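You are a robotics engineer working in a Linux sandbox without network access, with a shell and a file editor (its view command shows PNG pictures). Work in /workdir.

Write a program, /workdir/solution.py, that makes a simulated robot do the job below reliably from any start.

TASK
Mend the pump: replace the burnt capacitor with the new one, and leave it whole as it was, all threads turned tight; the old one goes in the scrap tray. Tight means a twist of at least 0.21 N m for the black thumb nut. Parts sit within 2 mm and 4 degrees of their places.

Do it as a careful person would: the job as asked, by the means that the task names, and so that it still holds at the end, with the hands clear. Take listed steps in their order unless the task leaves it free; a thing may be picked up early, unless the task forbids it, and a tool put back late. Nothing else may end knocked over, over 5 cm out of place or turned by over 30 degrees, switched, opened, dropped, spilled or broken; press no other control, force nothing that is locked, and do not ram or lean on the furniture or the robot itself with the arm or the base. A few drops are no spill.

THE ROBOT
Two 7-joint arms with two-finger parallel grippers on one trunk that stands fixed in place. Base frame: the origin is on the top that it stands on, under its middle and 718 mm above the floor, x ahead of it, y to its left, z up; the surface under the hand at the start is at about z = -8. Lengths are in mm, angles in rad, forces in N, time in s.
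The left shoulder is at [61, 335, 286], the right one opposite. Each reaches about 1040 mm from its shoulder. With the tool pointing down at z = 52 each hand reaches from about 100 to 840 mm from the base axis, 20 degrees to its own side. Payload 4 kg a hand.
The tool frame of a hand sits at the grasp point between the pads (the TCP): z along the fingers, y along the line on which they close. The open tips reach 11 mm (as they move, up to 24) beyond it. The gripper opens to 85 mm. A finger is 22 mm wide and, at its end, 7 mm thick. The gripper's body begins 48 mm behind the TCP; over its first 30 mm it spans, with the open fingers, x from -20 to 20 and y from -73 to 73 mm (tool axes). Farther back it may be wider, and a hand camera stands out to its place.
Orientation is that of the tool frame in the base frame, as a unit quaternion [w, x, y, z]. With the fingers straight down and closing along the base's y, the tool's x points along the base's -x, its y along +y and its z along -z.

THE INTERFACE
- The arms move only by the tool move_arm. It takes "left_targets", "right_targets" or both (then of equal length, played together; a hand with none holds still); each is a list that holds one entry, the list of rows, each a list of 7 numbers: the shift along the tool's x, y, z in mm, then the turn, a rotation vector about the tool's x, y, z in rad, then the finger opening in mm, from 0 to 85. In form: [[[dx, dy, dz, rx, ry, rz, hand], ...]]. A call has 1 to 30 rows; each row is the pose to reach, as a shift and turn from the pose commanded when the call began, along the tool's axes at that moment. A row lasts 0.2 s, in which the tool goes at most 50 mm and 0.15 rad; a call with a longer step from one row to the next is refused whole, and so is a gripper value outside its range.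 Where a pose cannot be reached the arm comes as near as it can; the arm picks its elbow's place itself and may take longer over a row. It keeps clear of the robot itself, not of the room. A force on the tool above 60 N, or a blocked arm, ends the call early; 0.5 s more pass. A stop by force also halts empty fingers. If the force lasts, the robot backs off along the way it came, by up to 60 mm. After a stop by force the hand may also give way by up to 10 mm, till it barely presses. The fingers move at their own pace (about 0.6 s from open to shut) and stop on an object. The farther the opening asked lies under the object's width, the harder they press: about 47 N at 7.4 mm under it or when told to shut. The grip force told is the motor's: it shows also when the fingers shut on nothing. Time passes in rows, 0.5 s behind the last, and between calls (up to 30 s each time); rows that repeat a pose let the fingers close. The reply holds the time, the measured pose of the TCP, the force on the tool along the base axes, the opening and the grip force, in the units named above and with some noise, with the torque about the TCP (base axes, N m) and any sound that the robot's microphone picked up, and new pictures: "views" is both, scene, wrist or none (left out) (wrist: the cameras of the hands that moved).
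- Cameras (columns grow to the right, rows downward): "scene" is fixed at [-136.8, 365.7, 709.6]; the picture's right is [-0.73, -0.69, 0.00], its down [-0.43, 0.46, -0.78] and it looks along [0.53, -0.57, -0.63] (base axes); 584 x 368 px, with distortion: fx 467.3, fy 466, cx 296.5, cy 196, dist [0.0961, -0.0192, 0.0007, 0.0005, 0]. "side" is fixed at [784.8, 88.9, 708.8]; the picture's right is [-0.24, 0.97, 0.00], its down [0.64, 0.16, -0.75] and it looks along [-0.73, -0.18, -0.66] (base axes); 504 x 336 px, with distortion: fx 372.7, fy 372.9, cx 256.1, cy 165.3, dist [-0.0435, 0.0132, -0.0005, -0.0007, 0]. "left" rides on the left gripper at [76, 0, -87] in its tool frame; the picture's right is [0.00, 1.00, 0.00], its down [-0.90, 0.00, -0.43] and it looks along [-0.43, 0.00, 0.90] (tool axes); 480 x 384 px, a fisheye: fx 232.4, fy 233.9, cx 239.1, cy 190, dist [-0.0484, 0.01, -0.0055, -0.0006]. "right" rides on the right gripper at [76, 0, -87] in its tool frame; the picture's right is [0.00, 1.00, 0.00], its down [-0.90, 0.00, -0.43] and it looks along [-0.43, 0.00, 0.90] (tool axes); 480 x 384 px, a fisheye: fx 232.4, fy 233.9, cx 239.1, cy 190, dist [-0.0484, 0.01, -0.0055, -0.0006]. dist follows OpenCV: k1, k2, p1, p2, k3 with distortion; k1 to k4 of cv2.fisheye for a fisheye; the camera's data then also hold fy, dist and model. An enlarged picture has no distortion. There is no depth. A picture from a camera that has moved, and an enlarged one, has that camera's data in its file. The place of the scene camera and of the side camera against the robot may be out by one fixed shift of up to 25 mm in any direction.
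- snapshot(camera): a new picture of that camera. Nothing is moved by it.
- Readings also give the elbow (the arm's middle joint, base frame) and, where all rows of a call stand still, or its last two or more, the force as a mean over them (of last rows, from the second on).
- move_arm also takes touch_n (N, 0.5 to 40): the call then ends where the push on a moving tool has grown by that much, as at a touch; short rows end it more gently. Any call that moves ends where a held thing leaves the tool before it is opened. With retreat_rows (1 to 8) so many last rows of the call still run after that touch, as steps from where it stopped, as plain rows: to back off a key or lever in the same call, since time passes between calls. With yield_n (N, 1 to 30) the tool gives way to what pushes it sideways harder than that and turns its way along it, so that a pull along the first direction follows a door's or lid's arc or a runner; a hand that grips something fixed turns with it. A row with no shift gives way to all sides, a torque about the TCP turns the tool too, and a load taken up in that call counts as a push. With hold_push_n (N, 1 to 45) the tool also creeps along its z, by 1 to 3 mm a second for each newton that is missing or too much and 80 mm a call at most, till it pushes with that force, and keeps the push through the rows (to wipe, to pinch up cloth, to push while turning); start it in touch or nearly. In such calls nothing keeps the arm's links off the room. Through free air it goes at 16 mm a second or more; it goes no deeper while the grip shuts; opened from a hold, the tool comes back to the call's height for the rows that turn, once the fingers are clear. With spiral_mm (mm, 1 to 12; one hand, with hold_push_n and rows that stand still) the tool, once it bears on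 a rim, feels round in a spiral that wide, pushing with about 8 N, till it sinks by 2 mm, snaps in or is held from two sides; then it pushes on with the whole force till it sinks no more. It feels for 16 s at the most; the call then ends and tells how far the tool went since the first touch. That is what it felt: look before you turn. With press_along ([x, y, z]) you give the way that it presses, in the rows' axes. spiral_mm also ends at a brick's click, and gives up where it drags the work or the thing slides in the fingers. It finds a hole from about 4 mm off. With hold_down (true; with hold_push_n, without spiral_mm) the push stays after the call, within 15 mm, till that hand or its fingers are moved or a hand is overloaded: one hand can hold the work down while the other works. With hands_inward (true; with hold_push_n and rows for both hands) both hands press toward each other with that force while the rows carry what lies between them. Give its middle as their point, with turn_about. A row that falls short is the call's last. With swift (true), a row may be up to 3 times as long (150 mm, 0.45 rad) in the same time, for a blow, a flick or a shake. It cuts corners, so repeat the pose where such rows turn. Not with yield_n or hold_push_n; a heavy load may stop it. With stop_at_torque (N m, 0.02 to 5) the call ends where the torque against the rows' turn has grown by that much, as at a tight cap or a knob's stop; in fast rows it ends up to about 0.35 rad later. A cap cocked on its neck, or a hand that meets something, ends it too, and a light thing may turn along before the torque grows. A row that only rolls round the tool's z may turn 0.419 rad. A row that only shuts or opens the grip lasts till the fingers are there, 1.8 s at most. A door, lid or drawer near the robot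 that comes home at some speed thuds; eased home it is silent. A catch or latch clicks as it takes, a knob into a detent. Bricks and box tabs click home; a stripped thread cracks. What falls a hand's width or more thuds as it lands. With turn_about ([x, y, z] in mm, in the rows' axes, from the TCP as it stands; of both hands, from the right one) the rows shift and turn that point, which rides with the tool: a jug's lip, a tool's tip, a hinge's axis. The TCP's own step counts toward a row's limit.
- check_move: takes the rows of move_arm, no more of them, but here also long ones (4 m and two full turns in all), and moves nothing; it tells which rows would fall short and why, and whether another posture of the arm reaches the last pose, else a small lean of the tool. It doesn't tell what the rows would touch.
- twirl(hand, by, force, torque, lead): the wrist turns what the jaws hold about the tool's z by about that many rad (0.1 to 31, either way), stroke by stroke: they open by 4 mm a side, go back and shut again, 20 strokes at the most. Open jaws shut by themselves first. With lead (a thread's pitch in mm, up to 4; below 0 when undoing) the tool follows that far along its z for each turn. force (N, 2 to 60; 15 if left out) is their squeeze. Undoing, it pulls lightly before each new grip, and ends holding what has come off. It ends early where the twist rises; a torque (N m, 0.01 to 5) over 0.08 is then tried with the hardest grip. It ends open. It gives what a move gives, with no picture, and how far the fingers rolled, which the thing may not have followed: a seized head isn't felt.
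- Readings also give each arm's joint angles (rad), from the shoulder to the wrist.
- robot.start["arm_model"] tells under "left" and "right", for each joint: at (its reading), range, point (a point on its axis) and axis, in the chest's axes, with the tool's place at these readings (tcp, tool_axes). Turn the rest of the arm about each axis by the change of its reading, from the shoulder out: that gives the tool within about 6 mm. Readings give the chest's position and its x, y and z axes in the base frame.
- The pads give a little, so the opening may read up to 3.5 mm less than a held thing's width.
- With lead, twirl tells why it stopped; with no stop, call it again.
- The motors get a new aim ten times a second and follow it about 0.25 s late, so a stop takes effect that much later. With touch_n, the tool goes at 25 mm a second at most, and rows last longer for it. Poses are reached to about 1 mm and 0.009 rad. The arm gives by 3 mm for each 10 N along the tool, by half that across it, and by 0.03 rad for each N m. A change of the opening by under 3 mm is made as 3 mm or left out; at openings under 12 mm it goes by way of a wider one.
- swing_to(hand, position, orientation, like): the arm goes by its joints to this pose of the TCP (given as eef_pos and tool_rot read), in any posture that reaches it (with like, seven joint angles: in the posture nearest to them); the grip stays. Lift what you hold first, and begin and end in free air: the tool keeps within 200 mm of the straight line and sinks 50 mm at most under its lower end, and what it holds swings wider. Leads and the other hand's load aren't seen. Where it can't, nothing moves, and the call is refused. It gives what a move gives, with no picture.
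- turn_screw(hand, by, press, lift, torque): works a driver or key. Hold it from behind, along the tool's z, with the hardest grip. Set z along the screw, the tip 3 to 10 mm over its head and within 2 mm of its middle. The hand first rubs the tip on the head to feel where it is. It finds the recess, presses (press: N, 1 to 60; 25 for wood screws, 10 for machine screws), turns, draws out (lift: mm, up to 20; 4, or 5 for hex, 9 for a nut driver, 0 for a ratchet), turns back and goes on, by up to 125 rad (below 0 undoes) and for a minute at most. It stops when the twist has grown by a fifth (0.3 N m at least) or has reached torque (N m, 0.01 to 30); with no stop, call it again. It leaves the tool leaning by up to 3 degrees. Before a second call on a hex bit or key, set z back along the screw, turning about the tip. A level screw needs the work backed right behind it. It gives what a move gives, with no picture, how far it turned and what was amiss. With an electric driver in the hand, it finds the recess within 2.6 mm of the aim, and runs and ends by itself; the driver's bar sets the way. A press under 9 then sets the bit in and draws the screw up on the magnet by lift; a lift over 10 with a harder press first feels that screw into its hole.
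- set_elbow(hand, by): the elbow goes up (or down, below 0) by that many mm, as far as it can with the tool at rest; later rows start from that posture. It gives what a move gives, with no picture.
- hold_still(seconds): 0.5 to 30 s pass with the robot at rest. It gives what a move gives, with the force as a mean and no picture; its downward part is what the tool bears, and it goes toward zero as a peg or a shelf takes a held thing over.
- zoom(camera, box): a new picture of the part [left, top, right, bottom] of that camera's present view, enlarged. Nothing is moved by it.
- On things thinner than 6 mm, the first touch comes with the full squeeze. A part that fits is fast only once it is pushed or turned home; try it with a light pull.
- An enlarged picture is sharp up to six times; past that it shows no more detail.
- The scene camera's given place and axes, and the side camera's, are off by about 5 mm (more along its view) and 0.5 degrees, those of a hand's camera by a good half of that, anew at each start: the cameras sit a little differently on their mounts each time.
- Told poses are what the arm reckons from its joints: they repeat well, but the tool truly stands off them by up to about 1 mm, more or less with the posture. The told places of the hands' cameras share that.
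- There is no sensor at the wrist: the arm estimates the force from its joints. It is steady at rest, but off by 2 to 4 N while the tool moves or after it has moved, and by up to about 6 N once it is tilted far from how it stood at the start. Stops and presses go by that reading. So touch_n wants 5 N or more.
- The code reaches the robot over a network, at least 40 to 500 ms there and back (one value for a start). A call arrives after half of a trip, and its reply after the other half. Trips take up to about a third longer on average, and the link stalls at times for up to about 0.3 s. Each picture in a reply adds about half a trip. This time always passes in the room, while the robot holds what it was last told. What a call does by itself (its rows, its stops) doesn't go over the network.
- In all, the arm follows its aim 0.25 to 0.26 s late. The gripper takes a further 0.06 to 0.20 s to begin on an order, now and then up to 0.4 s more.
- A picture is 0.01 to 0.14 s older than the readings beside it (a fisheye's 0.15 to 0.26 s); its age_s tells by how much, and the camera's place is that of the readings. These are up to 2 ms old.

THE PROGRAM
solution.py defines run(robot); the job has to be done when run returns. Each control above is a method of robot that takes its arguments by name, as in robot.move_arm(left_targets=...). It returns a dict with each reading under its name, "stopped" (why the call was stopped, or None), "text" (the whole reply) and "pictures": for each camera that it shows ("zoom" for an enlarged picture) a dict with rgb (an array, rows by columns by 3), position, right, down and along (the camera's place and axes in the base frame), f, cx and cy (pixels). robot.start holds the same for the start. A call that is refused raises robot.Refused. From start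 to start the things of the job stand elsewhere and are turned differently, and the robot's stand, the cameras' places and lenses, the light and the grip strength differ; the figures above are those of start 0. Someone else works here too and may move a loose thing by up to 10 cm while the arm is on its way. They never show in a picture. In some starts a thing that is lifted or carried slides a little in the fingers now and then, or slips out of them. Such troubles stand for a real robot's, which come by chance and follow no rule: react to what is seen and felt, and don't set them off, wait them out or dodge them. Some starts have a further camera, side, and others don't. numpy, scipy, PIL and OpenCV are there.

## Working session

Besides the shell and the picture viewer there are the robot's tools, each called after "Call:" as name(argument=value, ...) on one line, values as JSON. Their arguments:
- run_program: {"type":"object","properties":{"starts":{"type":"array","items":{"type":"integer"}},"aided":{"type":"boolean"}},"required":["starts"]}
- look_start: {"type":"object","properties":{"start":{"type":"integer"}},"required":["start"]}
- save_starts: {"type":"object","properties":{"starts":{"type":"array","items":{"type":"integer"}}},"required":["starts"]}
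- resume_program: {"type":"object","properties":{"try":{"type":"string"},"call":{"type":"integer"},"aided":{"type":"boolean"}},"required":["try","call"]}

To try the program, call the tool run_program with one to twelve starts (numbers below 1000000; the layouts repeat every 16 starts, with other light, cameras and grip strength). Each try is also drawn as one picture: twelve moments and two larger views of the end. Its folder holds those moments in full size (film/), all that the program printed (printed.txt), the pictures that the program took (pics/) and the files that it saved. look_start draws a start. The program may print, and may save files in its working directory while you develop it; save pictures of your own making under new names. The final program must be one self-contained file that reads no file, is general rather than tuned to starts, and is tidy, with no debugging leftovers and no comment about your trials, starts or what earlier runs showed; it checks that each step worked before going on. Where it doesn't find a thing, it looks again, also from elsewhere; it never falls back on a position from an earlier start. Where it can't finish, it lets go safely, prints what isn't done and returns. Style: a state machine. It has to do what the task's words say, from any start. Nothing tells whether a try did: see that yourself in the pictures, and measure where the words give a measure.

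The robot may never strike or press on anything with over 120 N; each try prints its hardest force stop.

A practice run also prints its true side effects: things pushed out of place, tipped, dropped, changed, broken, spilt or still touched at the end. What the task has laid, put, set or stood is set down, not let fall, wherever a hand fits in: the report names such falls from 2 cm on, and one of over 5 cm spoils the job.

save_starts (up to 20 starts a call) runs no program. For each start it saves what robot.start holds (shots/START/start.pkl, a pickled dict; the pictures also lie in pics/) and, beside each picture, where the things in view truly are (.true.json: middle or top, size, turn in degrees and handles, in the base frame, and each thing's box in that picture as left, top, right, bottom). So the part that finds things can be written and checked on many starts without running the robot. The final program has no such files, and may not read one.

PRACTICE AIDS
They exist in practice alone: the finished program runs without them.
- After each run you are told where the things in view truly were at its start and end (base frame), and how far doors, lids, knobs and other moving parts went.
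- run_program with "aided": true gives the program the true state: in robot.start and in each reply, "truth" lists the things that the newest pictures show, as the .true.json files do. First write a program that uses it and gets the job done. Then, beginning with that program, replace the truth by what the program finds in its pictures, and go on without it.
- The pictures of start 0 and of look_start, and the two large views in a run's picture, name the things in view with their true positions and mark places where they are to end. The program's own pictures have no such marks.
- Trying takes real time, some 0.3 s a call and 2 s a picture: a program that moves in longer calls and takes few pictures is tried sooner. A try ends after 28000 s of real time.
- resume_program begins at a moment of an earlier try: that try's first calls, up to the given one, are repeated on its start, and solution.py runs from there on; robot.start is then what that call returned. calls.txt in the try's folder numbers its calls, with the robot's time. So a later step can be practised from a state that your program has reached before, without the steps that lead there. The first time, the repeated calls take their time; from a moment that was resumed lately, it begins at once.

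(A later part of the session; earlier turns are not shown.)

```bash
cd /workdir; cat src/45_parts.py src/50_see.py
```

```text
# ---------------------------------------------------------------- the parts, in mm at size 1

# The frames of the pump, the cover and the nut coincide when all is assembled: the origin lies where the stud
# leaves the cover, and x points at the pump's brass end. A capacitor's origin lies between its blades, x goes
# from one blade to the other and z points at its top.
PUMP_HEIGHT, STUD_HEIGHT = 183.0, 9.0
COVER_LENGTH, COVER_WIDTH, COVER_HEIGHT, COVER_MIDDLE = 94.6, 56.2, 63.0, -23.6
NUT_HEIGHT, NUT_WIDTH, NUT_BORE = 16.6, 28.5, 6.2
NUT_TEETH = 14.8, 13.3, 10.9                         # outer and inner radius, height
CAN_LENGTH, CAN_RADIUS = 48.3, 14.8
BLADE_LENGTH, BLADE_WIDTH, BLADE_GAP = 10.3, 5.8, 11.8
SOCKET, BOARD = np.array([-42.1, 0.0, -57.8]), np.array([-24.0, 0.0, -57.8])
BOARD_LENGTH, BOARD_WIDTH = 87.5, 49.2
LEAFLET_WIDTH, LEAFLET_LEAN = 402.0, math.radians(30)
SIGN = np.array([(-43.5, 11.77, 0), (-30.9, -11.23, 0), (-56.1, -11.23, 0)])

# Boxes (middle, three half sizes) and cylinders (one end, the other end, radius) that contain each thing.
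CAN_SHAPE = [((0, 0, 0), (0, 0, CAN_LENGTH), CAN_RADIUS), ((0, 0, -BLADE_LENGTH), (0, 0, 0), 6)]
SHAPES = {
    "pump": [((-122, 0, -115), (78, 0, -115), 49), ((78, 0, -115), (101, 0, -115), 17),
             ((62, 0, -115), (62, 0, -55), 17), ((-2, 0, -179), (75, 54, 4)), ((-10, 0, -165), (50, 30, 18)),
             ((COVER_MIDDLE, 0, -67), (48, 28, 10))],
    "stud": [((0, 0, -57), (0, 0, STUD_HEIGHT), 3)],
    "cover": [((COVER_MIDDLE, 0, -COVER_HEIGHT / 2), (COVER_LENGTH / 2, COVER_WIDTH / 2, COVER_HEIGHT / 2))],
    "nut": [((0, 0, 0), (0, 0, NUT_HEIGHT), 15)],
    "old": CAN_SHAPE,
    "new": CAN_SHAPE,
    "tray": [((0, 0, 13), (50, 50, 13))],
    "block": [((0, 0, 4), (35, 35, 4)), ((0, 0, 0), (0, 0, 21), 16)],
    "leaflet": [((0, 80, 150), (222, 80, 158))],
}


def solids_of(name, T, size):
    return [rod(*apply(T, np.multiply(part[:2], size)), part[2] * size) if len(part) == 3
            else Solid(T @ pose(np.multiply(part[0], size)), *np.multiply(part[1], size)) for part in SHAPES[name]]


def balls_of(name, T, size):
    """Balls (x, y, z, radius) that fill the thing."""
    grid = (np.mgrid[-72:25:12, -18:19:12, -55:50:8].reshape(3, -1).T if name == "cover"
            else np.outer(np.arange(-9, 48, 4), Z)) * size
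    depth = -np.min([solid.distance(grid) for solid in solids_of(name, np.eye(4), size)], axis=0)
    keep = (depth > 4) & (depth < 16)
    return np.c_[apply(T, grid[keep]), depth[keep]]


def can_points(size):
    """The capacitor's body, from the rim of its foot to the rim of its top."""
    return size * np.vstack([ring(CAN_RADIUS - 0.8), ring(CAN_RADIUS, 1.0), ring(CAN_RADIUS, CAN_LENGTH - 1.8),
                             ring(CAN_RADIUS - 1.35, CAN_LENGTH)])


def reversed_can(T, size):
    return T @ shift(z=CAN_LENGTH * size) @ spin(math.pi * X)


def blade_points(size):
    return [size * np.vstack([oblong(x * X + z * Z, 0.9, BLADE_WIDTH) for z in (0, -BLADE_LENGTH)])
            for x in (-BLADE_GAP / 2, BLADE_GAP / 2)]


def cover_faces(size):
    """The cover's top with its rounded corners, the sign on it and the hole for the stud."""
    top = oblong(COVER_MIDDLE * X, COVER_LENGTH - 6, COVER_WIDTH - 6)[:, None] + ring(3, n=16)
    return [size * top.reshape(-1, 3), size * SIGN, size * ring(4.1)]


def slot_points(size):
    """The brass rims of the two slots in the board."""
    return [size * oblong(SOCKET + x * X, 4.5, 9.6) for x in (-BLADE_GAP / 2, BLADE_GAP / 2)]


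# ---------------------------------------------------------------- reading pictures

def sample(image, pixels):
    """The picture's values at the pixels, NaN outside it."""
    places = np.reshape(np.float32(pixels), (-1, *np.shape(pixels)[-2:]))
    return cv2.remap(image, places, None, cv2.INTER_LINEAR, borderValue=np.nan).reshape(np.shape(pixels)[:-1])


def shades(view, blur=1.0):
    return np.moveaxis(cv2.GaussianBlur(view.rgb.astype(np.float32), (0, 0), blur), -1, 0)


def lightness(view, blur=1.0):
    return np.log(shades(view, blur).mean(0) + 8)


def darkness(view):
    return -lightness(view)


def whiteness(view):
    return np.log(shades(view, 0.8).min(0) + 40)


def yellowness(view):
    r, g, b = shades(view)
    return (np.minimum(r, g) - b) / (np.maximum(r, g) + 20)


def redness(view):
    r, g, b = shades(view, 0.8)
    return 2.5 * (r - g) / (r + g + b + 30)


def brownness(view):
    r, g, b = shades(view, 0.8)
    return 4 * np.minimum(r - b, 2 * (g - b)) / (r + g + b + 30)


def outlines(mask, least):
    """The outer outlines of the mask's patches that cover at least so many pixels."""
    found = cv2.findContours(mask.astype(np.uint8), cv2.RETR_LIST, cv2.CHAIN_APPROX_SIMPLE)[0]
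    return [outline for outline in found if -cv2.contourArea(outline, oriented=True) >= least]


def steps(image, starts, normals, reach, signed=True):
    """Along each normal, the offset and size of the picture's steepest fall (or rise) within reach (pixels)."""
    offsets = np.arange(-reach - 1.0, reach + 1.1, 0.5)
    profile = sample(image, starts[:, None] + offsets[:, None] * normals[:, None])
    fall = np.nan_to_num(profile[:, :-2] - profile[:, 2:])
    fall = fall if signed else np.abs(fall)
    best = fall[:, 1:-1].argmax(1) + 1
    before, peak, after = (fall[np.arange(len(fall)), best + k] for k in (-1, 0, 1))
    fine = np.clip(0.5 * (after - before) / np.maximum(2 * peak - before - after, 1e-6), -1, 1)
    return offsets[best + 1] + 0.5 * fine, peak


def warning_signs(view):
    """The corners (pixels) of each yellow warning triangle."""
    yellow, (red, _, blue) = yellowness(view), shades(view)
    signs = []
    for outline in (outline for level in (0.33, 0.22, 0.45, 0.14) for outline in outlines(yellow > level, 300)):
        hull = cv2.convexHull(outline)
        corners = cv2.approxPolyDP(hull, 0.06 * cv2.arcLength(hull, True), True)[:, 0].astype(float)
        if len(corners) != 3 or any(np.linalg.norm((sign - corners).mean(0)) < 8 for sign in signs):
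            continue
        area = np.linalg.det(corners[1:] - corners[0]) / 2
        if not 0.8 < cv2.contourArea(outline) / abs(area) < 1.35:
            continue
        corners = corners[::int(np.sign(area))]
        for reach in (5, 2):
            sides = []
            for a, b in zip(corners, np.roll(corners, -1, 0)):
                along = a + np.linspace(0.12, 0.88, 30)[:, None] * (b - a)
                normal = np.tile(unit(b - a)[::-1] * [1, -1], (30, 1))
                edge = along + steps(-blue / np.maximum(red, 1), along, normal, reach)[0][:, None] * normal
                dx, dy, x, y = cv2.fitLine(edge.astype(np.float32), cv2.DIST_HUBER, 0.4, 0.01, 0.001).ravel()
                sides.append([dy, -dx, y * dx - x * dy])
            corners = np.cross(np.roll(sides, 1, 0), sides)
            corners = corners[:, :2] / corners[:, 2:]
        signs.append(corners)
    return signs


def silhouette(view, T, points, count=90):
    """Points of a convex body that lie evenly along its outline in the picture, and the outward normals there."""
    pixels = view.project(apply(T, points))
    hull = cv2.convexHull(pixels.astype(np.float32), returnPoints=False).ravel()
    ahead = np.roll(hull, -1)
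    edges = pixels[ahead] - pixels[hull]
    lengths = np.linalg.norm(edges, axis=1) + 1e-9
    ends = np.cumsum(lengths)
    marks = (np.arange(count) + 0.5) / count * ends[-1]
    k = np.searchsorted(ends, marks)
    rest = ((ends[k] - marks) / lengths[k])[:, None]
    return points[hull[k]] * rest + points[ahead[k]] * (1 - rest), unit(edges[k])[:, ::-1] * [1, -1]


def edge_scores(slopes, pixels, normals, signed=True):
    """How plainly (up to 1) the picture has edges with these normals at these pixels, as a mean over the last axis."""
    dx, dy = (np.nan_to_num(sample(slope, pixels)) for slope in slopes)
    across, along = -dx * normals[:, 0] - dy * normals[:, 1], dy * normals[:, 0] - dx * normals[:, 1]
    plain = (np.maximum(across, 0) if signed else np.abs(across)) - 0.5 * np.abs(along)
    return (np.maximum(plain, 0) / (np.abs(plain) + 0.03)).mean(-1)


def convex_edges(view, T, parts, counts):
    return map(np.vstack, zip(*(silhouette(view, T, part, count) for part, count in zip(parts, counts))))


def board_edges(view, T, size, slots=True):
    parts = [size * oblong(BOARD, BOARD_LENGTH, BOARD_WIDTH), *slot_points(size) * slots]
    points, normals = convex_edges(view, T, parts, (90, 90, 90))
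    return points, np.r_[normals[:90], -normals[90:]]


def can_edges(view, T, size):
    body, height = can_points(size), apply(inverse(T), view.pose[:3, 3])[2]
    ends = [body[:40]] * int(height < -5) + [body[-40:]] * int(height > CAN_LENGTH * size + 5)
    return convex_edges(view, T, [body, *ends], (90, 40))


def cover_edges(view, T, size):
    return convex_edges(view, T, cover_faces(size), (120, 45, 25))


def nut_edges(view, T, size):
    """The bore, the toothed top, and the near side of the teeth's lower end."""
    corners = size * np.stack([ring(NUT_TEETH[0], NUT_HEIGHT, 24)[::2], ring(NUT_TEETH[1], NUT_HEIGHT, 24)[1::2]], 1).reshape(-1, 3)
    sides = np.repeat(np.roll(corners, -1, 0) - corners, 3, 0)
    top = np.repeat(corners, 3, 0) + sides * np.tile([0.22, 0.5, 0.78], 24)[:, None]
    near = (np.cross(sides, Z) * unit(apply(inverse(T), view.pose[:3, 3]) - top)).sum(1) > 0.5
    points, sides = np.r_[top, top[near] - NUT_TEETH[2] * size * Z], np.r_[sides, sides[near]]
    normals = unit(view.project(apply(T, points + 0.1 * sides)) - view.project(apply(T, points)))[:, ::-1] * [1, -1]
    return map(np.vstack, zip((points, normals), silhouette(view, T, size * ring(NUT_BORE / 2, NUT_HEIGHT), 30)))


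# For each thing: its edges in a view (points, and normals in the picture), the quality in which they show, and
# whether the normals always point to the darker side.
EDGES = {
    "socket": (board_edges, whiteness, True),
    "board": (functools.partial(board_edges, slots=False), whiteness, True),
    "cover": (cover_edges, whiteness, False),
    "nut": (nut_edges, lambda view: 1.5 * lightness(view, 1.3), False),
    "new": (can_edges, whiteness, False),
    "old": (can_edges, lightness, False),
}


class EdgeFit:
    """Moves a thing from the pose T until its edges lie on those in the views.

    spread says how far it may be off along and about the axes of the pivot, or else its own."""

    def __init__(self, name, views, T, size, spread, pivot=None):
        self.edges, quality, self.signed = EDGES[name]
        self.views, self.size, self.spread = views, size, np.array(spread, float)
        self.pivot = T if pivot is None else pivot
        self.offset = inverse(self.pivot) @ T
        self.cameras, self.images = [view.pose for view in views], [quality(view) for view in views]
        self.slopes = [np.gradient(cv2.GaussianBlur(image, (0, 0), 1.2))[::-1] for image in self.images]
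        self.scales = [view.focal[0] / np.linalg.norm((T - view.pose)[:3, 3]) for view in views]

    def pose(self, x):
        return nudged(self.pivot, x[:6] * self.spread) @ self.offset

    def pixels(self, x, k, points):
        """Each view but the first may also be shifted by a millimetre or so."""
        play = self.scales[k] * x[4 + 2 * k:6 + 2 * k] if k else 0
        return self.views[k].project(apply(self.pose(x), points), self.cameras[k]) + play

    def matches(self, x, k, reach, slack):
        """The edge points in view k, their normals, where they belong and how surely."""
        points, normals = self.edges(self.views[k], self.pose(x), self.size)
        pixels = self.pixels(x, k, points)
        if reach:
            offsets, falls = steps(self.images[k], pixels, normals, reach, self.signed)
            return points, normals, pixels + offsets[:, None] * normals, np.clip(falls / 0.05, 0, 1)
        slack *= self.scales[k]
        shifts = np.mgrid[-slack:slack:2, -slack:slack:2].reshape(2, -1).T
        scores = edge_scores(self.slopes[k], pixels + shifts[:, None], normals, self.signed)
        return points, normals, pixels + shifts[scores.argmax()], np.ones(len(points))

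    def settle(self, start, slack):
        x = np.r_[start, np.zeros(2 * len(self.views) - 2)]
        for reach in (None, 8, 5, 3, 2, 2):
            points, *rest = zip(*(self.matches(x, k, reach, slack) for k in range(len(self.views))))
            normals, wanted, weights = map(np.concatenate, rest)

            def misses(x):
                return ((np.vstack([self.pixels(x, *each) for each in enumerate(points)]) - wanted) * normals).sum(1)

            J = (np.array([misses(x + d) for d in np.eye(len(x)) * 1e-4]) - misses(x)).T * 1e4
            for _ in range(4):
                miss = misses(x)
                w = 0.1 * weights / (1 + (miss / (0.3 * reach)) ** 2) if reach else 0.1 * weights
                x = x - np.linalg.solve(J.T @ (J * w[:, None]) + np.eye(len(x)), J.T @ (w * miss) + x * bool(reach))
        return float(np.mean(np.exp(-misses(x) ** 2) * weights)), tuple(x[:6])

    def best(self, slack):
        """The pose, which may look slack mm off at first, and how much of the edges was found (0 to 1)."""
        found, x = self.settle(np.zeros(6), slack)
        starts = qmc.Halton(6, scramble=False)
        for count, width in ((30, 1.7), (12, 0.8), (8, 0.3)):
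            found, x = max((found, x), *(self.settle(x + width * (2 * start - 1), slack) for start in starts.random(count)))
        return self.pose(np.array(x)), found


def sign_near(view, T, size):
    """The corners, in the order of SIGN, of the warning sign that looks most like that of a cover at T, or None."""
    expected = view.project(apply(T, SIGN * size))
    signs = [np.roll(corners, k, 0) for corners in warning_signs(view) for k in range(3)]
    return min(signs, key=lambda corners: np.linalg.norm(corners - expected), default=None)


def fit_sign(view, corners, T, size, spread):
    """The cover's pose near T that puts its warning sign on these corners, and the miss in pixels."""
    def misses(x):
        return np.r_[(view.project(apply(nudged(T, x * spread), SIGN * size)) - corners).ravel(), 0.4 * x]

    step = least_squares(misses, np.zeros(6)).x
    return nudged(T, step * spread), np.linalg.norm(misses(step))


def level_cover(view, height, size, doubt):
    """The pose of a cover in view that stands upright with its top near this height, or None."""
    slopes = np.gradient(lightness(view, 2.5))[::-1]
    top = size * oblong(COVER_MIDDLE * X, COVER_LENGTH, COVER_WIDTH)
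    best, cover = 0.2, None
    for corners in (np.roll(corners, k, 0) for corners in warning_signs(view) for k in range(3)):
        places = view.at_height(corners, height)
        T = upright(places.mean(0), bearing(places[1] - places[2])) @ pose(-SIGN.mean(0) * size)
        T, miss = fit_sign(view, corners, T, size, np.array([30, 30, doubt, 0.004, 0.004, 0.5]))
        points, normals = silhouette(view, T, top)
        score = edge_scores(slopes, view.project(apply(T, points)), normals, signed=False)
        if miss < 3 and score > best:
            best, cover = score, T
    return cover


def calibrate(eye, sights, cover, size):
    """Finds the camera's true mount, the cover's pose and its size from (view, sign corners) pairs.

    The arm's own errors shift a whole picture, so the sign's shape counts for more than its place."""
    scales = np.array([3, 3, 3, 0.005, 0.005, 0.005])

    def misses(x):
        eye.correction = x[5:] * scales
        sign = apply(upright(x[:3], x[3]), SIGN * x[4])
        off = np.array([view.project(sign) - corners for view, corners in sights])
        common = off.mean(1, keepdims=True)
        return np.r_[(off - common).ravel() / 0.3, common.ravel() / 1.5, x[5:], (x[4] - size) / 0.02]

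    x = least_squares(misses, np.r_[cover[:3, 3], bearing(cover[:3, 0]), size, np.zeros(6)], loss="soft_l1").x
    return upright(x[:3], x[3]), x[4], np.median(np.abs(misses(x)))


def fit_blades(views, T, size):
    """The capacitor's pose, rolled so that its blades lie on edges, and how plain those are (0 to 1).

    The blades mirror their surroundings, so an edge counts whichever side of it is the brighter."""
    rolls, shifts = np.radians(np.arange(-90, 90)), np.mgrid[-1.5:1.6:0.75, -1.5:1.6:0.75].reshape(2, -1).T
    scores = np.zeros(len(rolls))
    for view in views:
        slopes = np.gradient(lightness(view, 1.0))[::-1]
        for i, roll in enumerate(rolls):
            rolled = T @ spin(roll * Z)
            points, normals = map(np.vstack, zip(*(silhouette(view, rolled, blade, 40) for blade in blade_points(size))))
            scores[i] += edge_scores(slopes, view.project(apply(rolled, points)) + shifts[:, None], normals, False).max()
    scores = ndimage.gaussian_filter1d(scores / len(views), 1.0, mode="wrap")
    return T @ spin(rolls[scores.argmax()] * Z), scores.max()
```

```bash
cd /workdir; cat src/55_find.py src/75_grasps.py; echo ------; cat go.py dev.py mk.py ed.py lg.sh
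```

```text
# ---------------------------------------------------------------- searching wide pictures

def patches(view, image, height, length, width):
    """The oblongs (x, y, yaw) of about that size that stand out of the picture, once for each level that shows them."""
    found = []
    for level in np.arange(*np.percentile(image, [20, 99.99]), 0.04):
        for outline in outlines(image > level, 12):
            points = np.float32(view.at_height(outline[:, 0], height)[:, :2])
            middle, sides, angle = cv2.minAreaRect(points)
            if (np.abs(np.log(np.sort(sides) / (width, length) + 1e-9)).max() < 0.22
                    and cv2.contourArea(points) > 0.68 * np.prod(sides)):
                found.append((*middle, math.radians(angle + 90 * (sides[1] > sides[0]))))
    return np.reshape(found, (-1, 3))


def candidates(votes, height, width):
    """Groups each view's patches into poses, and tells how plain each is; those that views agree on count most."""
    weights = np.concatenate([[(np.linalg.norm(own[:, :2] - vote[:2], axis=1) < 0.4 * width).sum() ** -0.5 for vote in own]
                              for own in votes])
    votes, found = np.vstack(votes), []
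    while weights.any() and len(found) < 8:
        near = (np.linalg.norm(votes[:, None, :2] - votes[:, :2], axis=-1) < 0.5 * width) * weights
        group = near[near.sum(1).argmax()]
        yaw = np.angle(np.exp(4j * votes[:, 2]) @ group) / 4
        yaw += math.pi / 2 * (np.cos(2 * (votes[:, 2] - yaw)) @ group < 0)
        found.append((upright([*group @ votes[:, :2] / group.sum(), height], yaw), group.sum()))
        weights = weights * (group == 0)
    return found


def landmarks(views):
    """Places in space that two of the views show alike."""
    sift, seen, places = cv2.SIFT_create(contrastThreshold=0.03), [], [np.zeros((0, 3))]
    for view in views:
        keys, looks = sift.detectAndCompute(cv2.cvtColor(view.rgb, cv2.COLOR_RGB2GRAY), None)
        if len(keys) > 1:
            seen.append((view.pose[:3, 3], view.rays([key.pt for key in keys]), looks))
    for (a, a_rays, a_looks), (b, b_rays, b_looks) in itertools.combinations(seen, 2):
        pairs = [(m.queryIdx, m.trainIdx) for m, n in cv2.BFMatcher().knnMatch(a_looks, b_looks, k=2)
                 if m.distance < 0.85 * n.distance]
        i, k = np.reshape(pairs, (-1, 2)).astype(int).T
        u, v = a_rays[i], b_rays[k]
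        normal = np.cross(u, v)
        square = (normal ** 2).sum(1) + 1e-9
        s, t = ((np.cross(b - a, w) * normal).sum(1) / square for w in (v, u))
        p, q = a + s[:, None] * u, b + t[:, None] * v
        places.append((p + q)[(square > 0.02) & (np.minimum(s, t) > 120) & (np.linalg.norm(p - q, axis=1) < 9)] / 2)
    return np.vstack(places)


def find_leaflet(points, table):
    """The pose of the middle of the leaflet's foot (z runs up its face) if enough of the points lie on it, or None."""
    most, leaflet = 20, None
    for yaw in np.radians(np.arange(0, 360, 2)) if len(points) else ():
        T = upright(table * Z, yaw)
        along, depth, height = apply(inverse(T), points).T
        foot = depth - height * math.tan(LEAFLET_LEAN)
        near = (np.abs(foot[:, None] - foot) < 9) & (np.abs(along[:, None] - along) < 0.7 * LEAFLET_WIDTH)
        group = near[near.sum(1).argmax()]
        if group.sum() > most:
            middle = np.percentile(along[group], [2, 98]).mean()
            most, leaflet = group.sum(), T @ shift(middle, foot[group].mean()) @ spin(-LEAFLET_LEAN * X)
    return leaflet


# ---------------------------------------------------------------- how the hands hold things

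NUT_GRIP, COVER_GRIP, CAN_GRIP = 13.5, 28.0, 18.0     # how far the finger tips reach down each thing
LEANS = (0, 0.2, -0.2, 0.35, -0.35)                  # about the line on which the fingers close


def from_above(T, size, top, grip, width, rolls, leans=(0,)):
    """Tool poses that take a thing by its top, which is a point in its own frame; and what each costs."""
    ways = np.array(list(itertools.product(rolls, leans)))
    T = T @ pose(top * size - grip * size * Z)
    poses = [T @ downward(2 * abs(lean) * Z, roll) @ spin(lean * Y) @ shift(z=-finger_reach(width * size)) for roll, lean in ways]
    return np.array(poses), 40 * np.abs(ways[:, 1]) + 3 * (ways[:, 0] != rolls[0])


def nut_grasps(T, size):
    return from_above(T, size, NUT_HEIGHT * Z, NUT_GRIP, NUT_WIDTH, ROLLS)[0]


def cover_grasps(T, size):
    return from_above(T, size, COVER_MIDDLE * X, COVER_GRIP, COVER_WIDTH, (math.pi, 0), LEANS)


def top_grasps(T, size):
    return from_above(T, size, CAN_LENGTH * Z, CAN_GRIP, 2 * CAN_RADIUS, (math.pi, 0), LEANS)


def lying_grasps(can, size, way):
    """Tool poses that take a lying capacitor, what each costs, and how wide it is between the fingers.

    The ways: "foot" is across it near the blades with the camera on their side, so that the other hand can take
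    it by its top; "across" is anywhere across it; "ends" is from the blades' tips to its top."""
    axis, radius = can[:3, 2], CAN_RADIUS * size
    width, least_depth = ((CAN_LENGTH + BLADE_LENGTH) * size, 7) if way == "ends" else (2 * radius, 3)
    if way == "foot":
        ways = [(12, -axis, lean) for lean in (0, 0.2, 0.45, 0.7)]
    else:
        places, side = ((12, 24, 36), axis) if way == "across" else ([(CAN_LENGTH - BLADE_LENGTH) / 2], np.cross(axis, Z))
        ways = itertools.product(places, (side, -side), (0, 0.25, -0.25, 0.45, -0.45, 0.65, -0.65, 0.85, -0.85))
    tips = oblong(finger_reach(width) * Z, 22, width + 26)
    poses, costs = [], []
    for place, camera_side, lean in ways:
        for tilt in (0,) if way == "ends" else (0, -0.2, 0.2, -0.35, 0.35):
            for depth in range(11, least_depth - 1, -2):
                T = (frame(apply(can, place * size * Z), -Z, camera_side) @ spin(tilt * X) @ spin(-lean * Y)
                     @ shift(z=depth - finger_reach(width)))
                if apply(T, tips)[:, 2].min() > can[2, 3] - radius + 2:
                    poses.append(T)
                    costs.append(10 * abs(lean - 0.1) + 20 * abs(tilt) + 0.8 * (11 - depth))
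    return np.array(poses), np.array(costs), width


def presses(pump, size):
    """Tool poses at which shut finger tips hover 5 mm over the board, and what each costs.

    The nearer to the socket they press, the better they keep the pump from tipping."""
    tips, poses, costs = oblong(finger_reach(0) * Z, 22, 14), [], []
    for spot in ((-6, 17), (-6, -17), (6, 16), (6, -16), (14, 0), (15, 12), (15, -12)):
        for azimuth in np.arange(-5, 6) * math.pi / 8:
            for lean in (0.6, 0.8, 1.0, 1.2):
                for roll in ROLLS[::3]:
                    T = frame((0, 0, 0), -math.cos(lean) * Z - math.sin(lean) * heading(azimuth), Z) @ spin(roll * Z)
                    corners = apply(T, tips)
                    lowest = corners[np.argsort(corners[:, 2])[:2]].mean(0)
                    poses.append(pump @ pose(size * np.array([*spot, BOARD[2]]) + 5 * Z - lowest) @ T)
                    costs.append(0.25 * spot[0] + 0.2 * abs(spot[1]))
    return np.array(poses), np.array(costs)


def scrap_places(tray, size):
    """Poses of a capacitor whose foot is on the tray's floor, so that it lies down in the tray; and their costs."""
    points, poses, costs = np.vstack([can_points(size), *blade_points(size)]), [], []
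    for lean, toward, roll in itertools.product((0.75, 0.5, 0.25), ROLLS, (0, math.pi)):
        T = spin(toward * Z) @ shift(x=-23) @ spin(lean * Y) @ shift(z=BLADE_LENGTH) @ spin(roll * Z)
        poses.append(tray @ shift(z=3 - apply(T, points)[:, 2].min()) @ T)
        costs.append(10 * math.sin(toward) ** 2 - 20 * lean)
    return np.array(poses), np.array(costs)
------


def instrument(job):
    import traceback
    DEV['job'] = job
    def wrap_state(name):
        f = getattr(job, name)
        def g():
            DEV['state'] = name
            print(f"== {name} #{DEV['n']} t={job.rig.readings['clock']} main={job.main.name} size={job.size:.3f} table={job.rig.table:.1f} cpu={time.process_time():.0f}")
            save_job(job, name)
            try:
                return f()
            except Trouble as e:
                where = [x.name for x in traceback.extract_tb(e.__traceback__)][1:]
                print('!! TROUBLE', name, e, where); _b.print(f"{name}#{DEV['n']}: {e}")
                raise
            finally:
                for k, T in job.places.items():
                    if k not in seen or np.abs(seen[k] - T).max() > 0.01:
                        seen[k] = T.copy(); print('   place', k, T[:3, 3], 'x', T[:3, 0], 'z', T[:3, 2])
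        setattr(job, name, g)
    seen = {}
    for name in STATES:
        if hasattr(job, name): wrap_state(name)
    for name in ('see_can', 'see_cover'):
        def h(*a, f=getattr(job, name), name=name, **k):
            r = f(*a, **k)
            print('   ', name, *[x[:3, 3] if np.ndim(x) == 2 else round(float(x), 2) for x in (r if isinstance(r, tuple) else (r,))])
            return r
        setattr(job, name, h)
    return job

STATES = '''survey measure unscrew park_nut lift_cover park_cover pull_old scrap_old pick_old pick_new relay_new hand_over check_blades plug_in
take_cover fit_cover take_nut start_nut tighten finish recover give_up inspect'''.split()

def run(robot):
    import traceback
    try:
        if 'SAVED' in globals():
            job = instrument(load_job(robot)); job.work(DEV['resume'])
        else:
            st = dict(robot.start); st['pictures'] = {k: v for k, v in st['pictures'].items() if k in HANDS}
            pickle.dump(st, open('start.pk', 'wb')); _note(robot.start)
            instrument(Job(robot)).work()
    except Exception:
        print(traceback.format_exc()); _b.print(traceback.format_exc()[-600:])
    j = DEV['job']; _b.print('END', DEV['state'], j.rig.readings['clock'], j.main.name)


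# ---- development only
import pickle, time, os, builtins as _b
np.set_printoptions(precision=2, suppress=True, linewidth=220)
_log = open('log.txt', 'w')
def print(*a, **k):
    _b.print(*a, file=_log, **k); _log.flush()
TRUTH = {}; DEV = {'job': None, 'state': '', 'n': 0, 'pic': 0}
def _note(r):
    t = r.get('truth')
    if t:
        for a in (t['things'] if isinstance(t, dict) else t):
            if 'centre' in a: TRUTH[a['name']] = a
_call = Rig.call
def _logged(self, control, **k):
    try:
        r = _call(self, control, **k)
    except Exception as e:
        print('  REFUSED', control, e); raise
    _note(r); DEV['n'] += 1
    h = k.get('hand') or ('left' if 'left_targets' in k else 'right' if 'right_targets' in k else None)
    R = self.readings
    opts = {a: round(b, 2) if isinstance(b, float) else b for a, b in k.items() if 'targets' not in a and a not in ('hand', 'position', 'orientation', 'like')}
    if h and control != 'check_move':
        n = len(k.get(h + '_targets', [[]])[0])
        extra = [l for l in r['text'].split('\n') if not (l.strip().startswith(('left_', 'right_', 'chest', 'clock')) or 'joints allow' in l)]
        print(f"  #{DEV['n']} {control} {h} n={n} {opts or ''} t={R['clock']} p={R[h+'_eef_pos']} q={np.round(R[h+'_joint angles'],2).tolist()} F={R[h+'_wrist_force']} M={R[h+'_moment']} w={R[h+'_grip_width']}/{R[h+'_finger_force']} {' | '.join(extra)}")
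    elif control == 'check_move':
        print(f"  #{DEV['n']} check_move {h}", r['text'].replace('\n', ' | '))
    return r
Rig.call = _logged
def keep(name, v, **more):
    cv2.imwrite(name + '.png', v.rgb[:, :, ::-1])
    d = {k: x for k, x in v.__dict__.items() if k in ('tool', 'told', 'focal', 'centre', 'bend')}
    a = v.eye.arm; j = DEV['job']
    d.update(hand=a.name, correction=v.eye.correction.copy(), mount=v.eye.mount, width=a.width, joints=a.joints, holds=a.holds, grasp=a.grasp,
             other_tool=a.other.pose, other_joints=a.other.joints, other_width=a.other.width, other_holds=a.other.holds, other_grasp=a.other.grasp,
             table=a.rig.table, truth=dict(TRUTH), **more)
    if j: d.update(size=j.size, places=dict(j.places))
    pickle.dump(d, open(name + '.pkl', 'wb'))
    return v
def _kept(f, kind):
    def g(self, *a, **k):
        v = f(self, *a, **k); name = f"v{DEV['n']:03d}_{DEV['state']}_{kind}{self.arm.name[0]}"
        print('  picture', name)
        return keep(name, v)
    return g
Eye.zoom = _kept(Eye.zoom, 'z'); Eye.look = _kept(Eye.look, 'f')
def save_job(job, state):
    d = dict(size=job.size, places=job.places, footprints=job.footprints, table=job.rig.table, solids={k: [(s.to_own, s.half) for s in v] for k, v in job.rig.solids.items()},
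             main=job.main.name, state=state, more={k: getattr(job, k) for k in ('fitted', 'done', 'failures', 'misses', 'showing', 'cover_grasp')}, arms=[(a.opening, a.holds, a.grasp, a.held_width, a.load, a.aim, a.eye.correction) for a in job.rig.arms])
    pickle.dump(d, open(f"job{DEV['n']:03d}_{state}.pk", 'wb'))
def load_job(robot):
    import base64, zlib
    st, d = pickle.loads(zlib.decompress(base64.b64decode(SAVED)))
    class R:
        start = st
        def __getattr__(self, k): return getattr(robot, k)
    job = DEV['job'] = Job(R()); rig = job.rig
    rig.readings.update(robot.start); rig.call('hold_still', seconds=0.5)
    job.size, job.places, job.footprints, rig.table = d['size'], d['places'], d['footprints'], d['table']
    rig.solids = {k: [Solid(inverse(a), *h) for a, h in v] for k, v in d['solids'].items()}
    job.main, job.helper = rig.arms if d['main'] == 'left' else rig.arms[::-1]
    for a, v in zip(rig.arms, d['arms']):
        a.opening, a.holds, a.grasp, a.held_width, a.load, a.aim, a.eye.correction = v
    for k, v in d.get('more', {}).items(): setattr(job, k, v)
    DEV['resume'] = d['state']
    return job
# mk.py SCRIPT [RUNFOLDER JOBFILE] -> solution.py
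import sys, glob, pickle, base64, zlib, numpy as np
txt = ''.join(open(f).read() for f in sorted(glob.glob('src/*.py'))) + open('dev.py').read()
if len(sys.argv) > 2:
    folder, jobf = sys.argv[2], sys.argv[3]
    s = int(folder.rstrip('/').split('start')[-1])
    try:
        st = pickle.load(open(f'{folder}/start.pk', 'rb'))
    except FileNotFoundError:
        st = pickle.load(open(f'shots/{s}/start.pkl', 'rb'))
    st = dict(st); st['pictures'] = {k: dict(v, rgb=np.zeros_like(v['rgb'])) for k, v in st['pictures'].items() if k in ('left', 'right')}
    job = pickle.load(open(glob.glob(f'{folder}/job*{jobf}*.pk')[0], 'rb'))
    txt += f"SAVED = {base64.b64encode(zlib.compress(pickle.dumps((st, job)))).decode()!r}\n"
txt += open(sys.argv[1]).read()
open('solution.py', 'w').write(txt)
def sub(f, a, b):
    f='/workdir/src/'+f if not f.startswith('/') else f
    s=open(f).read(); assert s.count(a)==1, (f,a,s.count(a))
    open(f,'w').write(s.replace(a,b))
def between(f, a, b, new):
    f='/workdir/src/'+f if not f.startswith('/') else f
    s=open(f).read(); assert s.count(a)==1, (f,a,s.count(a))
    i=s.index(a); j=s.index(b,i) if b else len(s)
    open(f,'w').write(s[:i]+new+s[j:])
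#!/bin/bash
# lg.sh RUN FROM_PATTERN NLINES
grep -m1 -A${3:-40} -- "$2" runs/$1/log.txt | sed -E 's/ q=\[[^]]*\]//; s/The call ended early: //; s/move_arm //' | cut -c1-${W:-260}
```

```bash
cd /workdir; cat t/dry.py fake2.py off.py; ls; ls t
```

```text
import sys; sys.path.insert(0,'/workdir')
from fake2 import *
import traceback
def dry(st, end=1):
    r,job=make(st, end)
    job.see_cover=lambda arm,**k: job.places['cover']
    job.see_can=lambda arm,can,*a: (can,1,can,1)
    job.see_board=lambda arm: None; job.spot=lambda *a: None; job.sightings=lambda *a: []
    G['sign_near']=lambda *a: np.zeros((3,2))
    cnt={}
    G['calibrate']=lambda eye,sights,cover,size:(cnt.update({eye.arm.name[0]:len(sights)}),(cover,size,0))[1]
    G['fit_sign']=lambda v,c,T,*a:(T,0)
    Arm.seat=lambda s,T,*a: s.go(T)
    out=[]; t0=time.time(); state='measure'; n=0
    hd=job.hold_down
    def hd2():
        try: T=hd(); D=inverse(job.places['pump'])@T; out.append(f"press {apply(D,24*Z)[:2].round()} z{D[:3,2].round(1)}"); return T
        except Trouble as e: out.append(f'NOHOLD {e}'); return job.helper.aim
    job.hold_down=hd2
    while state and n<25:
        n+=1
        try:
            was=state; state=getattr(job,state)()
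        except Trouble as e:
            if 'caught' in str(e): job.let_go(job.main); state='tighten'; continue
            out.append(f'TROUBLE {state}: {e} @{[f.name for f in traceback.extract_tb(e.__traceback__)][1:]}'); break
        if was=='park_cover': out.append(f"nut {job.places['nut'][:2,3].round()} cover {job.places['cover'][:2,3].round()}")
        if state=='relay_new': out.append('RELAY '+' '.join(f'{a.name} {a.width:.0f}' for a in job.rig.arms if a.holds))
        if was=='relay_new': out.append(f"to {job.middle('new').round()}")
        if was=='hand_over': out.append(f"meet {job.main.pose[:3,3].round()}")
    print(st,end,job.main.name,cnt,round(r.t),f'{time.time()-t0:.0f}s',*out,flush=True)
for st in sys.argv[1:]: dry(abs(int(st)), -1 if st[0]=='-' else 1)
exec(open('/workdir/fake.py').read().split('def make(')[0].replace('G = Job.measure', 'G = Job.measure'))
EXTRA = {4: dict(tray=(120, 631, 60), block=(30, 198, 0), leaflet=(-150, 400, 95)), 8: dict(tray=(11, 210, 100), block=(40, -195, 0), leaflet=(-210, 50, 90)), 14: dict(block=(236, 27, 0))}
AXIS = {1: -159, 7: -90}
Fake.hold_still = lambda s, **k: s.reply()
_tw = Fake.twirl
def tw(s, hand, by, **o):
    r = _tw(s, hand, by); r['text'] = 'come off, torque asked for'; return r
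Fake.twirl = tw
def make(st, end=1):
    r = Fake(st); job = r.job = Job(r); t = _t.truth(st); rig = job.rig
    p = t['blue water pump']; job.size = s = p['size'][0] / 223; rig.table = z = p['foot_top_z'][0]
    job.note_pump(upright([*t['black thumb nut']['centre'][:2], z + 183 * s], math.radians(p['yaw'])))
    job.footprints += list(apply(job.places['pump'], oblong(-10 * X, 220, 108))[:, :2])
    for n, m in (('tray', 'scrap tray'), ('block', 'spares block'), ('leaflet', 'water pump leaflet')):
        x, y, yaw = (*t[m]['centre'][:2], t[m]['yaw']) if m in t else EXTRA[st][n]
        T = upright([x, y, z], math.radians(yaw))
        if n == 'leaflet': T = T @ shift(y=-94) @ spin(-LEAFLET_LEAN * X); job.footprints += list(apply(T, oblong(0 * X, 0.9 * LEAFLET_WIDTH, 0))[:, :2])
        else: job.footprints += list(apply(T, ring(40, n=8))[:, :2])
        job.note(n, T)
    k = t['new capacitor']; job.footprints.append(k['centre'][:2])
    yaw = AXIS.get(st % 16, k['yaw'] + 90)
    job.note('new', frame([*k['centre'][:2], z + 14.8 * s], end * heading(math.radians(yaw)), Z) @ shift(z=-20 * s))
    take = job.take
    def take2(arm, name, width, *a): r.thing[arm.name] = width; take(arm, name, width, *a)
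    job.take = take2
    return r, job
Eye.zoom = Eye.look = lambda s, *a, **k: s.first
# offline helpers: load the sources and saved views
import glob, pickle, types, sys, os
def load_src():
    g = {}
    for f in sorted(glob.glob('/workdir/src/*.py')):
        exec(compile(open(f).read(), f, 'exec'), g)
    return g
globals().update({k: v for k, v in load_src().items() if not k.startswith('__')})
np.set_printoptions(precision=2, suppress=True, linewidth=220)
class FakeEye:
    def __init__(self): self.correction = np.zeros(6)
def load(path, eye=None):
    path = path.rsplit('.', 1)[0] if path.endswith(('.png', '.pkl')) else path
    d = pickle.load(open(path + '.pkl', 'rb'))
    v = View.__new__(View); v.__dict__.update(d)
    v.rgb = cv2.imread(path + '.png')[:, :, ::-1].copy()
    if eye is None:
        eye = FakeEye(); eye.correction = d.get('correction', np.zeros(6)).copy()
    v.eye = eye; v.path = path
    return v
def draw(v, pts, colour=(0, 255, 0), im=None, r=1):
    if im is None: im = v.rgb[:, :, ::-1].copy()
    for p in np.reshape(v.project(pts), (-1, 2)):
        if np.abs(p).max() < 5000: cv2.circle(im, (int(round(p[0] * 16)), int(round(p[1] * 16))), r * 16, colour, -1, cv2.LINE_AA, 4)
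    return im
def sheet(name, ims, cols=4, size=360, labels=None):
    out = []
    for i, im in enumerate(ims):
        k = size / max(im.shape[:2]); im = cv2.resize(im, None, fx=k, fy=k, interpolation=cv2.INTER_AREA if k < 1 else cv2.INTER_CUBIC)
        if im.ndim == 2: im = cv2.cvtColor(im, cv2.COLOR_GRAY2BGR)
        if labels: cv2.putText(im, str(labels[i]), (4, 14), 0, 0.45, (0, 255, 255), 1)
        out.append(im)
    H = max(i.shape[0] for i in out); W = max(i.shape[1] for i in out)
    out = [cv2.copyMakeBorder(i, 0, H - i.shape[0], 0, W - i.shape[1], 0) for i in out]
    while len(out) % cols: out.append(np.zeros_like(out[0]))
    cv2.imwrite(f'/workdir/view/{name}.png', np.vstack([np.hstack(out[i:i + cols]) for i in range(0, len(out), cols)]))
def bench(v):
    b = Job.__new__(Job); b.size = v.size; b.places = dict(v.places); b.misses = []; b.fitted = set(); b.views = []
    b.rig = Rig.__new__(Rig); b.rig.table = v.table; b.rig.solids = {}
    for k, T in v.places.items():
        if k not in (v.holds, v.other_holds): b.note(k, T)
    return b
dev.py
e1.py
e2.py
e3.py
e4.py
e5.py
e6.py
e7.py
ed.py
fake.py
fake2.py
go.py
kin.py
lg.sh
lib0.py
mk.py
model.py
mont.py
off.py
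pics
pr.sh
runs
shots
solution.py
src
src_013
start0
t
t.py
truth.py
view
x1.py
a.py
bd.py
bl.py
bl2.py
blade.py
c16.py
cal1.py
cal2.py
cal3.py
cov.py
cov2.py
cov3.py
dbg4.py
drift.py
dry.py
ease.py
fit.py
held.py
l4.py
lay.py
lf.py
lf2.py
lie.py
mast.py
nut.py
plug.py
pumpshape.py
route.py
s25.py
shape.py
size.py
size2.py
sv.py
tray.py
why.py
```

```bash
cd /workdir; cat fake.py; cat truth.py; cat t/plug.py t/held.py; sed -n '/def check_blades/,/def fit_cover/p' src_013/80_job.py
```

```text
# kinematic stand-in for the robot, for dry runs of the planning
import sys; sys.path.insert(0,'/workdir')
from off import *
import truth as _t, time
G = Job.measure.__globals__
def layout(st):
    t = {}
    for s in (st + 48, st + 32, st + 16, st):
        t.update({k: v for k, v in _t.truth(s).items() if 'centre' in v})
    for f in glob.glob(f'runs/*_start{st}/*.pkl'):
        if 's2' in f or 's3' in f or 'survey' in f:
            for k, v in pickle.load(open(f, 'rb')).get('truth', {}).items(): t.setdefault(k, v)
    return t
class Fake:
    class Refused(Exception): pass
    def __init__(s, st):
        s.start = pickle.load(open(f'shots/{st}/start.pkl', 'rb')); S = s.start
        chest = pose(S['chest position'], np.array(S['chest axes']).T)
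        s.c = {h: Chain(S['arm_model'][h], chest) for h in HANDS}
        s.q = {h: np.array(S[h + '_joint angles']) for h in HANDS}; s.w = {h: 85.0 for h in HANDS}; s.f = {h: 0 for h in HANDS}
        s.aim = {h: s.c[h].forward(s.q[h])[0][0] for h in HANDS}; s.thing = {h: 0 for h in HANDS}; s.t = 0; s.job = None; s.worst = (1e9,); s.state = ''
    def reply(s, stop=None, text=''):
        r = dict(stopped=stop, text=text, clock=s.t)
        for h in HANDS:
            T = s.c[h].forward(s.q[h])[0][0]
            r.update({h + '_eef_pos': T[:3, 3], h + '_tool_rot': np.roll(Rotation.from_matrix(T[:3, :3]).as_quat(), 1), h + '_joint angles': s.q[h].copy(), h + '_grip_width': s.w[h], h + '_finger_force': s.f[h],
                      h + '_wrist_force': np.zeros(3), h + '_moment': np.zeros(3)})
        return r
    def step(s, h, T1):
        c = s.c[h]; q = s.q[h]
        for _ in range(4):
            T, p, ax = c.forward(q); T = T[0]
            miss = np.r_[(T1[:3, 3] - T[:3, 3]) / 1000, turn_vector(T1[:3, :3] @ T[:3, :3].T)]
            if np.abs(miss).max() < 2e-5: break
            J = np.c_[np.cross(ax[0], T[:3, 3] - p[0]) / 1000, ax[0]].T; W = np.ones(7)
            for _ in range(2):
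                dq = W * (J.T @ np.linalg.solve((J * W) @ J.T + 1e-6 * np.eye(6), miss))
                over = (q + dq > c.range[:, 1]) | (q + dq < c.range[:, 0])
                if not over.any(): break
                W[over] = 1e-6
            q = np.clip(q + dq, *c.range.T)
        s.q[h] = q
        return gap(c.forward(q)[0][0], T1)
    def move_arm(s, left_targets=None, right_targets=None, **o):
        h = 'left' if left_targets else 'right'; rows = np.array((left_targets or right_targets)[0]); A = s.aim[h]
        assert len(rows) <= 30
        Ts = [A] + [nudged(A, r) for r in rows]
        for a, b in zip(Ts, Ts[1:]):
            d, an = gap(a, b)
            if d > 50 or an > 0.15: raise s.Refused(f'step {d} {an}')
        stop = None
        if 'touch_n' in o and gap(Ts[0], Ts[1])[0] < 1.6 and len(Ts) > 6: Ts = Ts[:-4]; stop = 'as was asked'
        for T in Ts[1:]:
            d, an = s.step(h, T); s.t += 0.2
            if d > 3 or an > 0.03: s.aim[h] = s.c[h].forward(s.q[h])[0][0]; return s.reply(None, 'out of reach')
        s.aim[h] = Ts[-1]; s.t += 0.6
        s.w[h] = max(rows[-1, 6], s.thing[h]); s.f[h] = 40 if rows[-1, 6] < s.thing[h] else 0
        if not s.f[h]: s.thing[h] = 0
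        return s.reply(stop)
    def set_elbow(s, hand, by):
        arm = [a for a in s.job.rig.arms if a.name == hand][0]; s.q[hand] = np.clip(arm.posture, *s.c[hand].range.T); s.t += 2; s.elbows = getattr(s, 'elbows', 0) + 1
        return s.reply()
    def swing_to(s, hand, position, orientation, like):
        s.t += np.abs(s.q[hand] - like).max() / 0.3; s.q[hand] = np.array(like); s.elbows = getattr(s, 'elbows', 0) + 1
        return s.reply()
    def twirl(s, hand, by, **o):
        if by < 0: s.thing[hand] = s.w[hand] = 28.5 * s.job.size; s.f[hand] = 40
        else: s.thing[hand] = 0; s.w[hand] = 36; s.f[hand] = 0
        return s.reply('the twist rose')
    def check_move(s, **o): return s.reply()
def make(st, end=1):
    r = Fake(st); job = r.job = Job(r); t = layout(st); rig = job.rig
    p = t['blue water pump']; job.size = s = p['size'][0] / 223; rig.table = z = p['foot_top_z'][0]
    job.note_pump(upright([*t['black thumb nut']['centre'][:2], z + 183 * s], math.radians(p['yaw'])), 'cover', 'nut')
    job.footprints += [apply(job.places['pump'], [u, v, 0])[:2] for u in (-75, 75) for v in (-54, 54)]
    for n, m in (('tray', 'scrap tray'), ('block', 'spares block')):
        if m in t: job.note(n, upright([*t[m]['centre'][:2], z], math.radians(t[m]['yaw']))); job.footprints.append(t[m]['centre'][:2])
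    k = t.get('water pump leaflet')
    if k:
        L = upright(k['centre'], math.radians(k['yaw']))
        rig.solids['leaflet'] = [Solid(L @ spin([math.atan2(k['size'][2], k['size'][1]), 0, 0]), k['size'][0] / 2, math.hypot(*k['size'][1:]) / 2, 5), Solid(L @ shift(0, 45, -60), 197, 45, 60)]
        job.footprints += [apply(L, [u, -90, 0])[:2] for u in (-195, 195)]
    k = t['new capacitor']; job.footprints.append(k['centre'][:2])
    yaw = AXIS.get(st % 16, k['yaw'] + 90)
    job.note('new', frame([*k['centre'][:2], z + 14.8 * s], end * heading(math.radians(yaw)), Z) @ shift(z=-20 * s))
    take = job.take
    def take2(arm, name, width, *a): r.thing[arm.name] = width; take(arm, name, width, *a)
    job.take = take2
    return r, job
AXIS = {1: -159, 7: -90}
Eye.zoom = Eye.look = lambda *a, **k: None
G['warning_signs'] = lambda v: []
G['print'] = lambda *a, **k: None
import json, glob, pickle
def truth(s):
    seen = {}
    for f in glob.glob(f'/workdir/shots/{s}/pics/*.true.json'):
        for t in json.load(open(f))['things']:
            if 'centre' in t: seen[t['name']] = t
    for f in sorted(glob.glob(f'/workdir/runs/0*_start{s}/[sv]*.pkl')):
        d = pickle.load(open(f, 'rb')).get('truth') or {}
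        if isinstance(d, dict) and 'things' in d: d = d['things']
        if isinstance(d, list): d = {a['name']: a for a in d}
        for k, v in d.items():
            if 'centre' in v: seen.setdefault(k, v)
    return seen
import sys; sys.path.insert(0,'/workdir')
from off import *
import re
ims=[];labs=[]
for run in sys.argv[1:]:
    print(run)
    for f in sorted(glob.glob(f'runs/{run}/v*_hand_over_*.png')+glob.glob(f'runs/{run}/v*_check_blades_*.png')+glob.glob(f'runs/{run}/v*_plug_in_*.png'))[:7]:
        v=load(f); t=v.truth.get('new capacitor')
        can=v.tool@v.grasp if v.holds else v.other_tool@v.other_grasp if v.other_holds else None
        im=v.rgb[:,:,::-1].copy()
        if can is not None:
            print('  ',f.split('/')[-1],apply(can,(CAN_LENGTH-BLADE_LENGTH)/2*v.size*Z),'yaw',round(math.degrees(bearing(can[:3,0])),1),'tilt',round(math.degrees(math.acos(can[2,2])),1),'|',t and (t['centre'],t['yaw'],t['tilt']), 'pump yaw',round(math.degrees(bearing(v.places['pump'][:3,0])),1))
            im=draw(v,apply(can,np.vstack([can_points(v.size)[::2],*blade_points(v.size)])),r=2)
        ims.append(im);labs.append(run[-2:]+f.split('/')[-1])
    log=open(f'runs/{run}/log.txt').read()
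    i=log.find('== plug_in'); j=log.find('== ',i+5)
    print('   pecks',[tuple(map(float,m)) for m in re.findall(r"touch_n.*?p=\[([-\d.]+), ([-\d.]+), ([-\d.]+)\]",log[i:j])], 'snap' in log[i:j])
sheet('a',ims,7,280,labs)
import sys; sys.path.insert(0,'/workdir')
from off import *
N={'nut':('black thumb nut',NUT_HEIGHT/2*Z),'cover':('grey terminal cover',None),'old':('burnt capacitor',(CAN_LENGTH-BLADE_LENGTH)/2*Z),'new':('new capacitor',(CAN_LENGTH-BLADE_LENGTH)/2*Z)}
for run in sys.argv[1:]:
    print(run)
    for f in sorted(glob.glob(f'runs/{run}/v*.pkl')):
        d=pickle.load(open(f,'rb'))
        if d['holds'] and d['holds']!='new':
            n,c=N[d['holds']]; t=d['truth'].get(n); T=d['tool']@d['grasp']
            if c is None: c=np.array([COVER_MIDDLE,0,-COVER_HEIGHT/2])
            if t: print('  ',f.split('/')[-1],d['holds'],'off in tool',(np.array(t['centre'])-apply(T,c*d['size']))@d['tool'][:3,:3],'tilt',t['tilt'],'est',round(math.degrees(math.acos(min(1,T[2,2]))),1),'w',d['width'])
    def check_blades(self):
        """The helper looks at the blades of the capacitor in the main hand."""
        for arm, T in zip((self.main, self.helper), self.showing):
            if gap(arm.aim, T)[0] > 1:
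                arm.travel(T)
        self.read_blades(self.helper, self.main)
        self.helper.advance(-50)
        return "plug_in"

    def plug_in(self):
        arm, depth = self.main, BLADE_LENGTH * self.size

        def homes():
            poses = np.array([self.socket @ spin(roll * Z) @ inverse(arm.grasp) for roll in (0, math.pi)])
            return arm.ranked(poses, 40, 3 * poses[:, :3, 0] @ self.socket[:3, 0], ("stud", "pump"))

        self.rest(arm.other)
        self.peer(arm, self.middle("pump"), homes()[0], 35, 135)
        self.see_board(arm)
        arm.travel(shift(z=75) @ homes())
        can, found, _, _ = self.see_can(arm, arm.pose @ arm.grasp, [2, 1, 2, 0.01, 0.04, 1e-4], 4)
        if found > 0.3:
            arm.grasp = inverse(arm.pose) @ can
        T = homes()[0]
        arm.seat(T, depth, depth - 2.3, 1.0)
        self.rig.heard.clear()
        for force in (32.0, 40.0):
            if not any("snap" in sound for sound in self.rig.heard):
                arm.feel(shift(*(arm.pose - T)[:2, 3], -22) @ T, 1.0, force)
        if arm.pose[2, 3] > T[2, 3] + 2.5 and not any("snap" in sound for sound in self.rig.heard):
            raise Trouble("the new capacitor does not go home")
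        self.let_go(arm)
        self.fitted.add("new")
        arm.advance(-55)
        self.see_board(arm)
        return "take_cover"

    # -- closing the pump

    def take_cover(self):
        self.grip_cover()
        self.main.rise(30, 10)
        return "fit_cover"

    def fit_cover(self):
```

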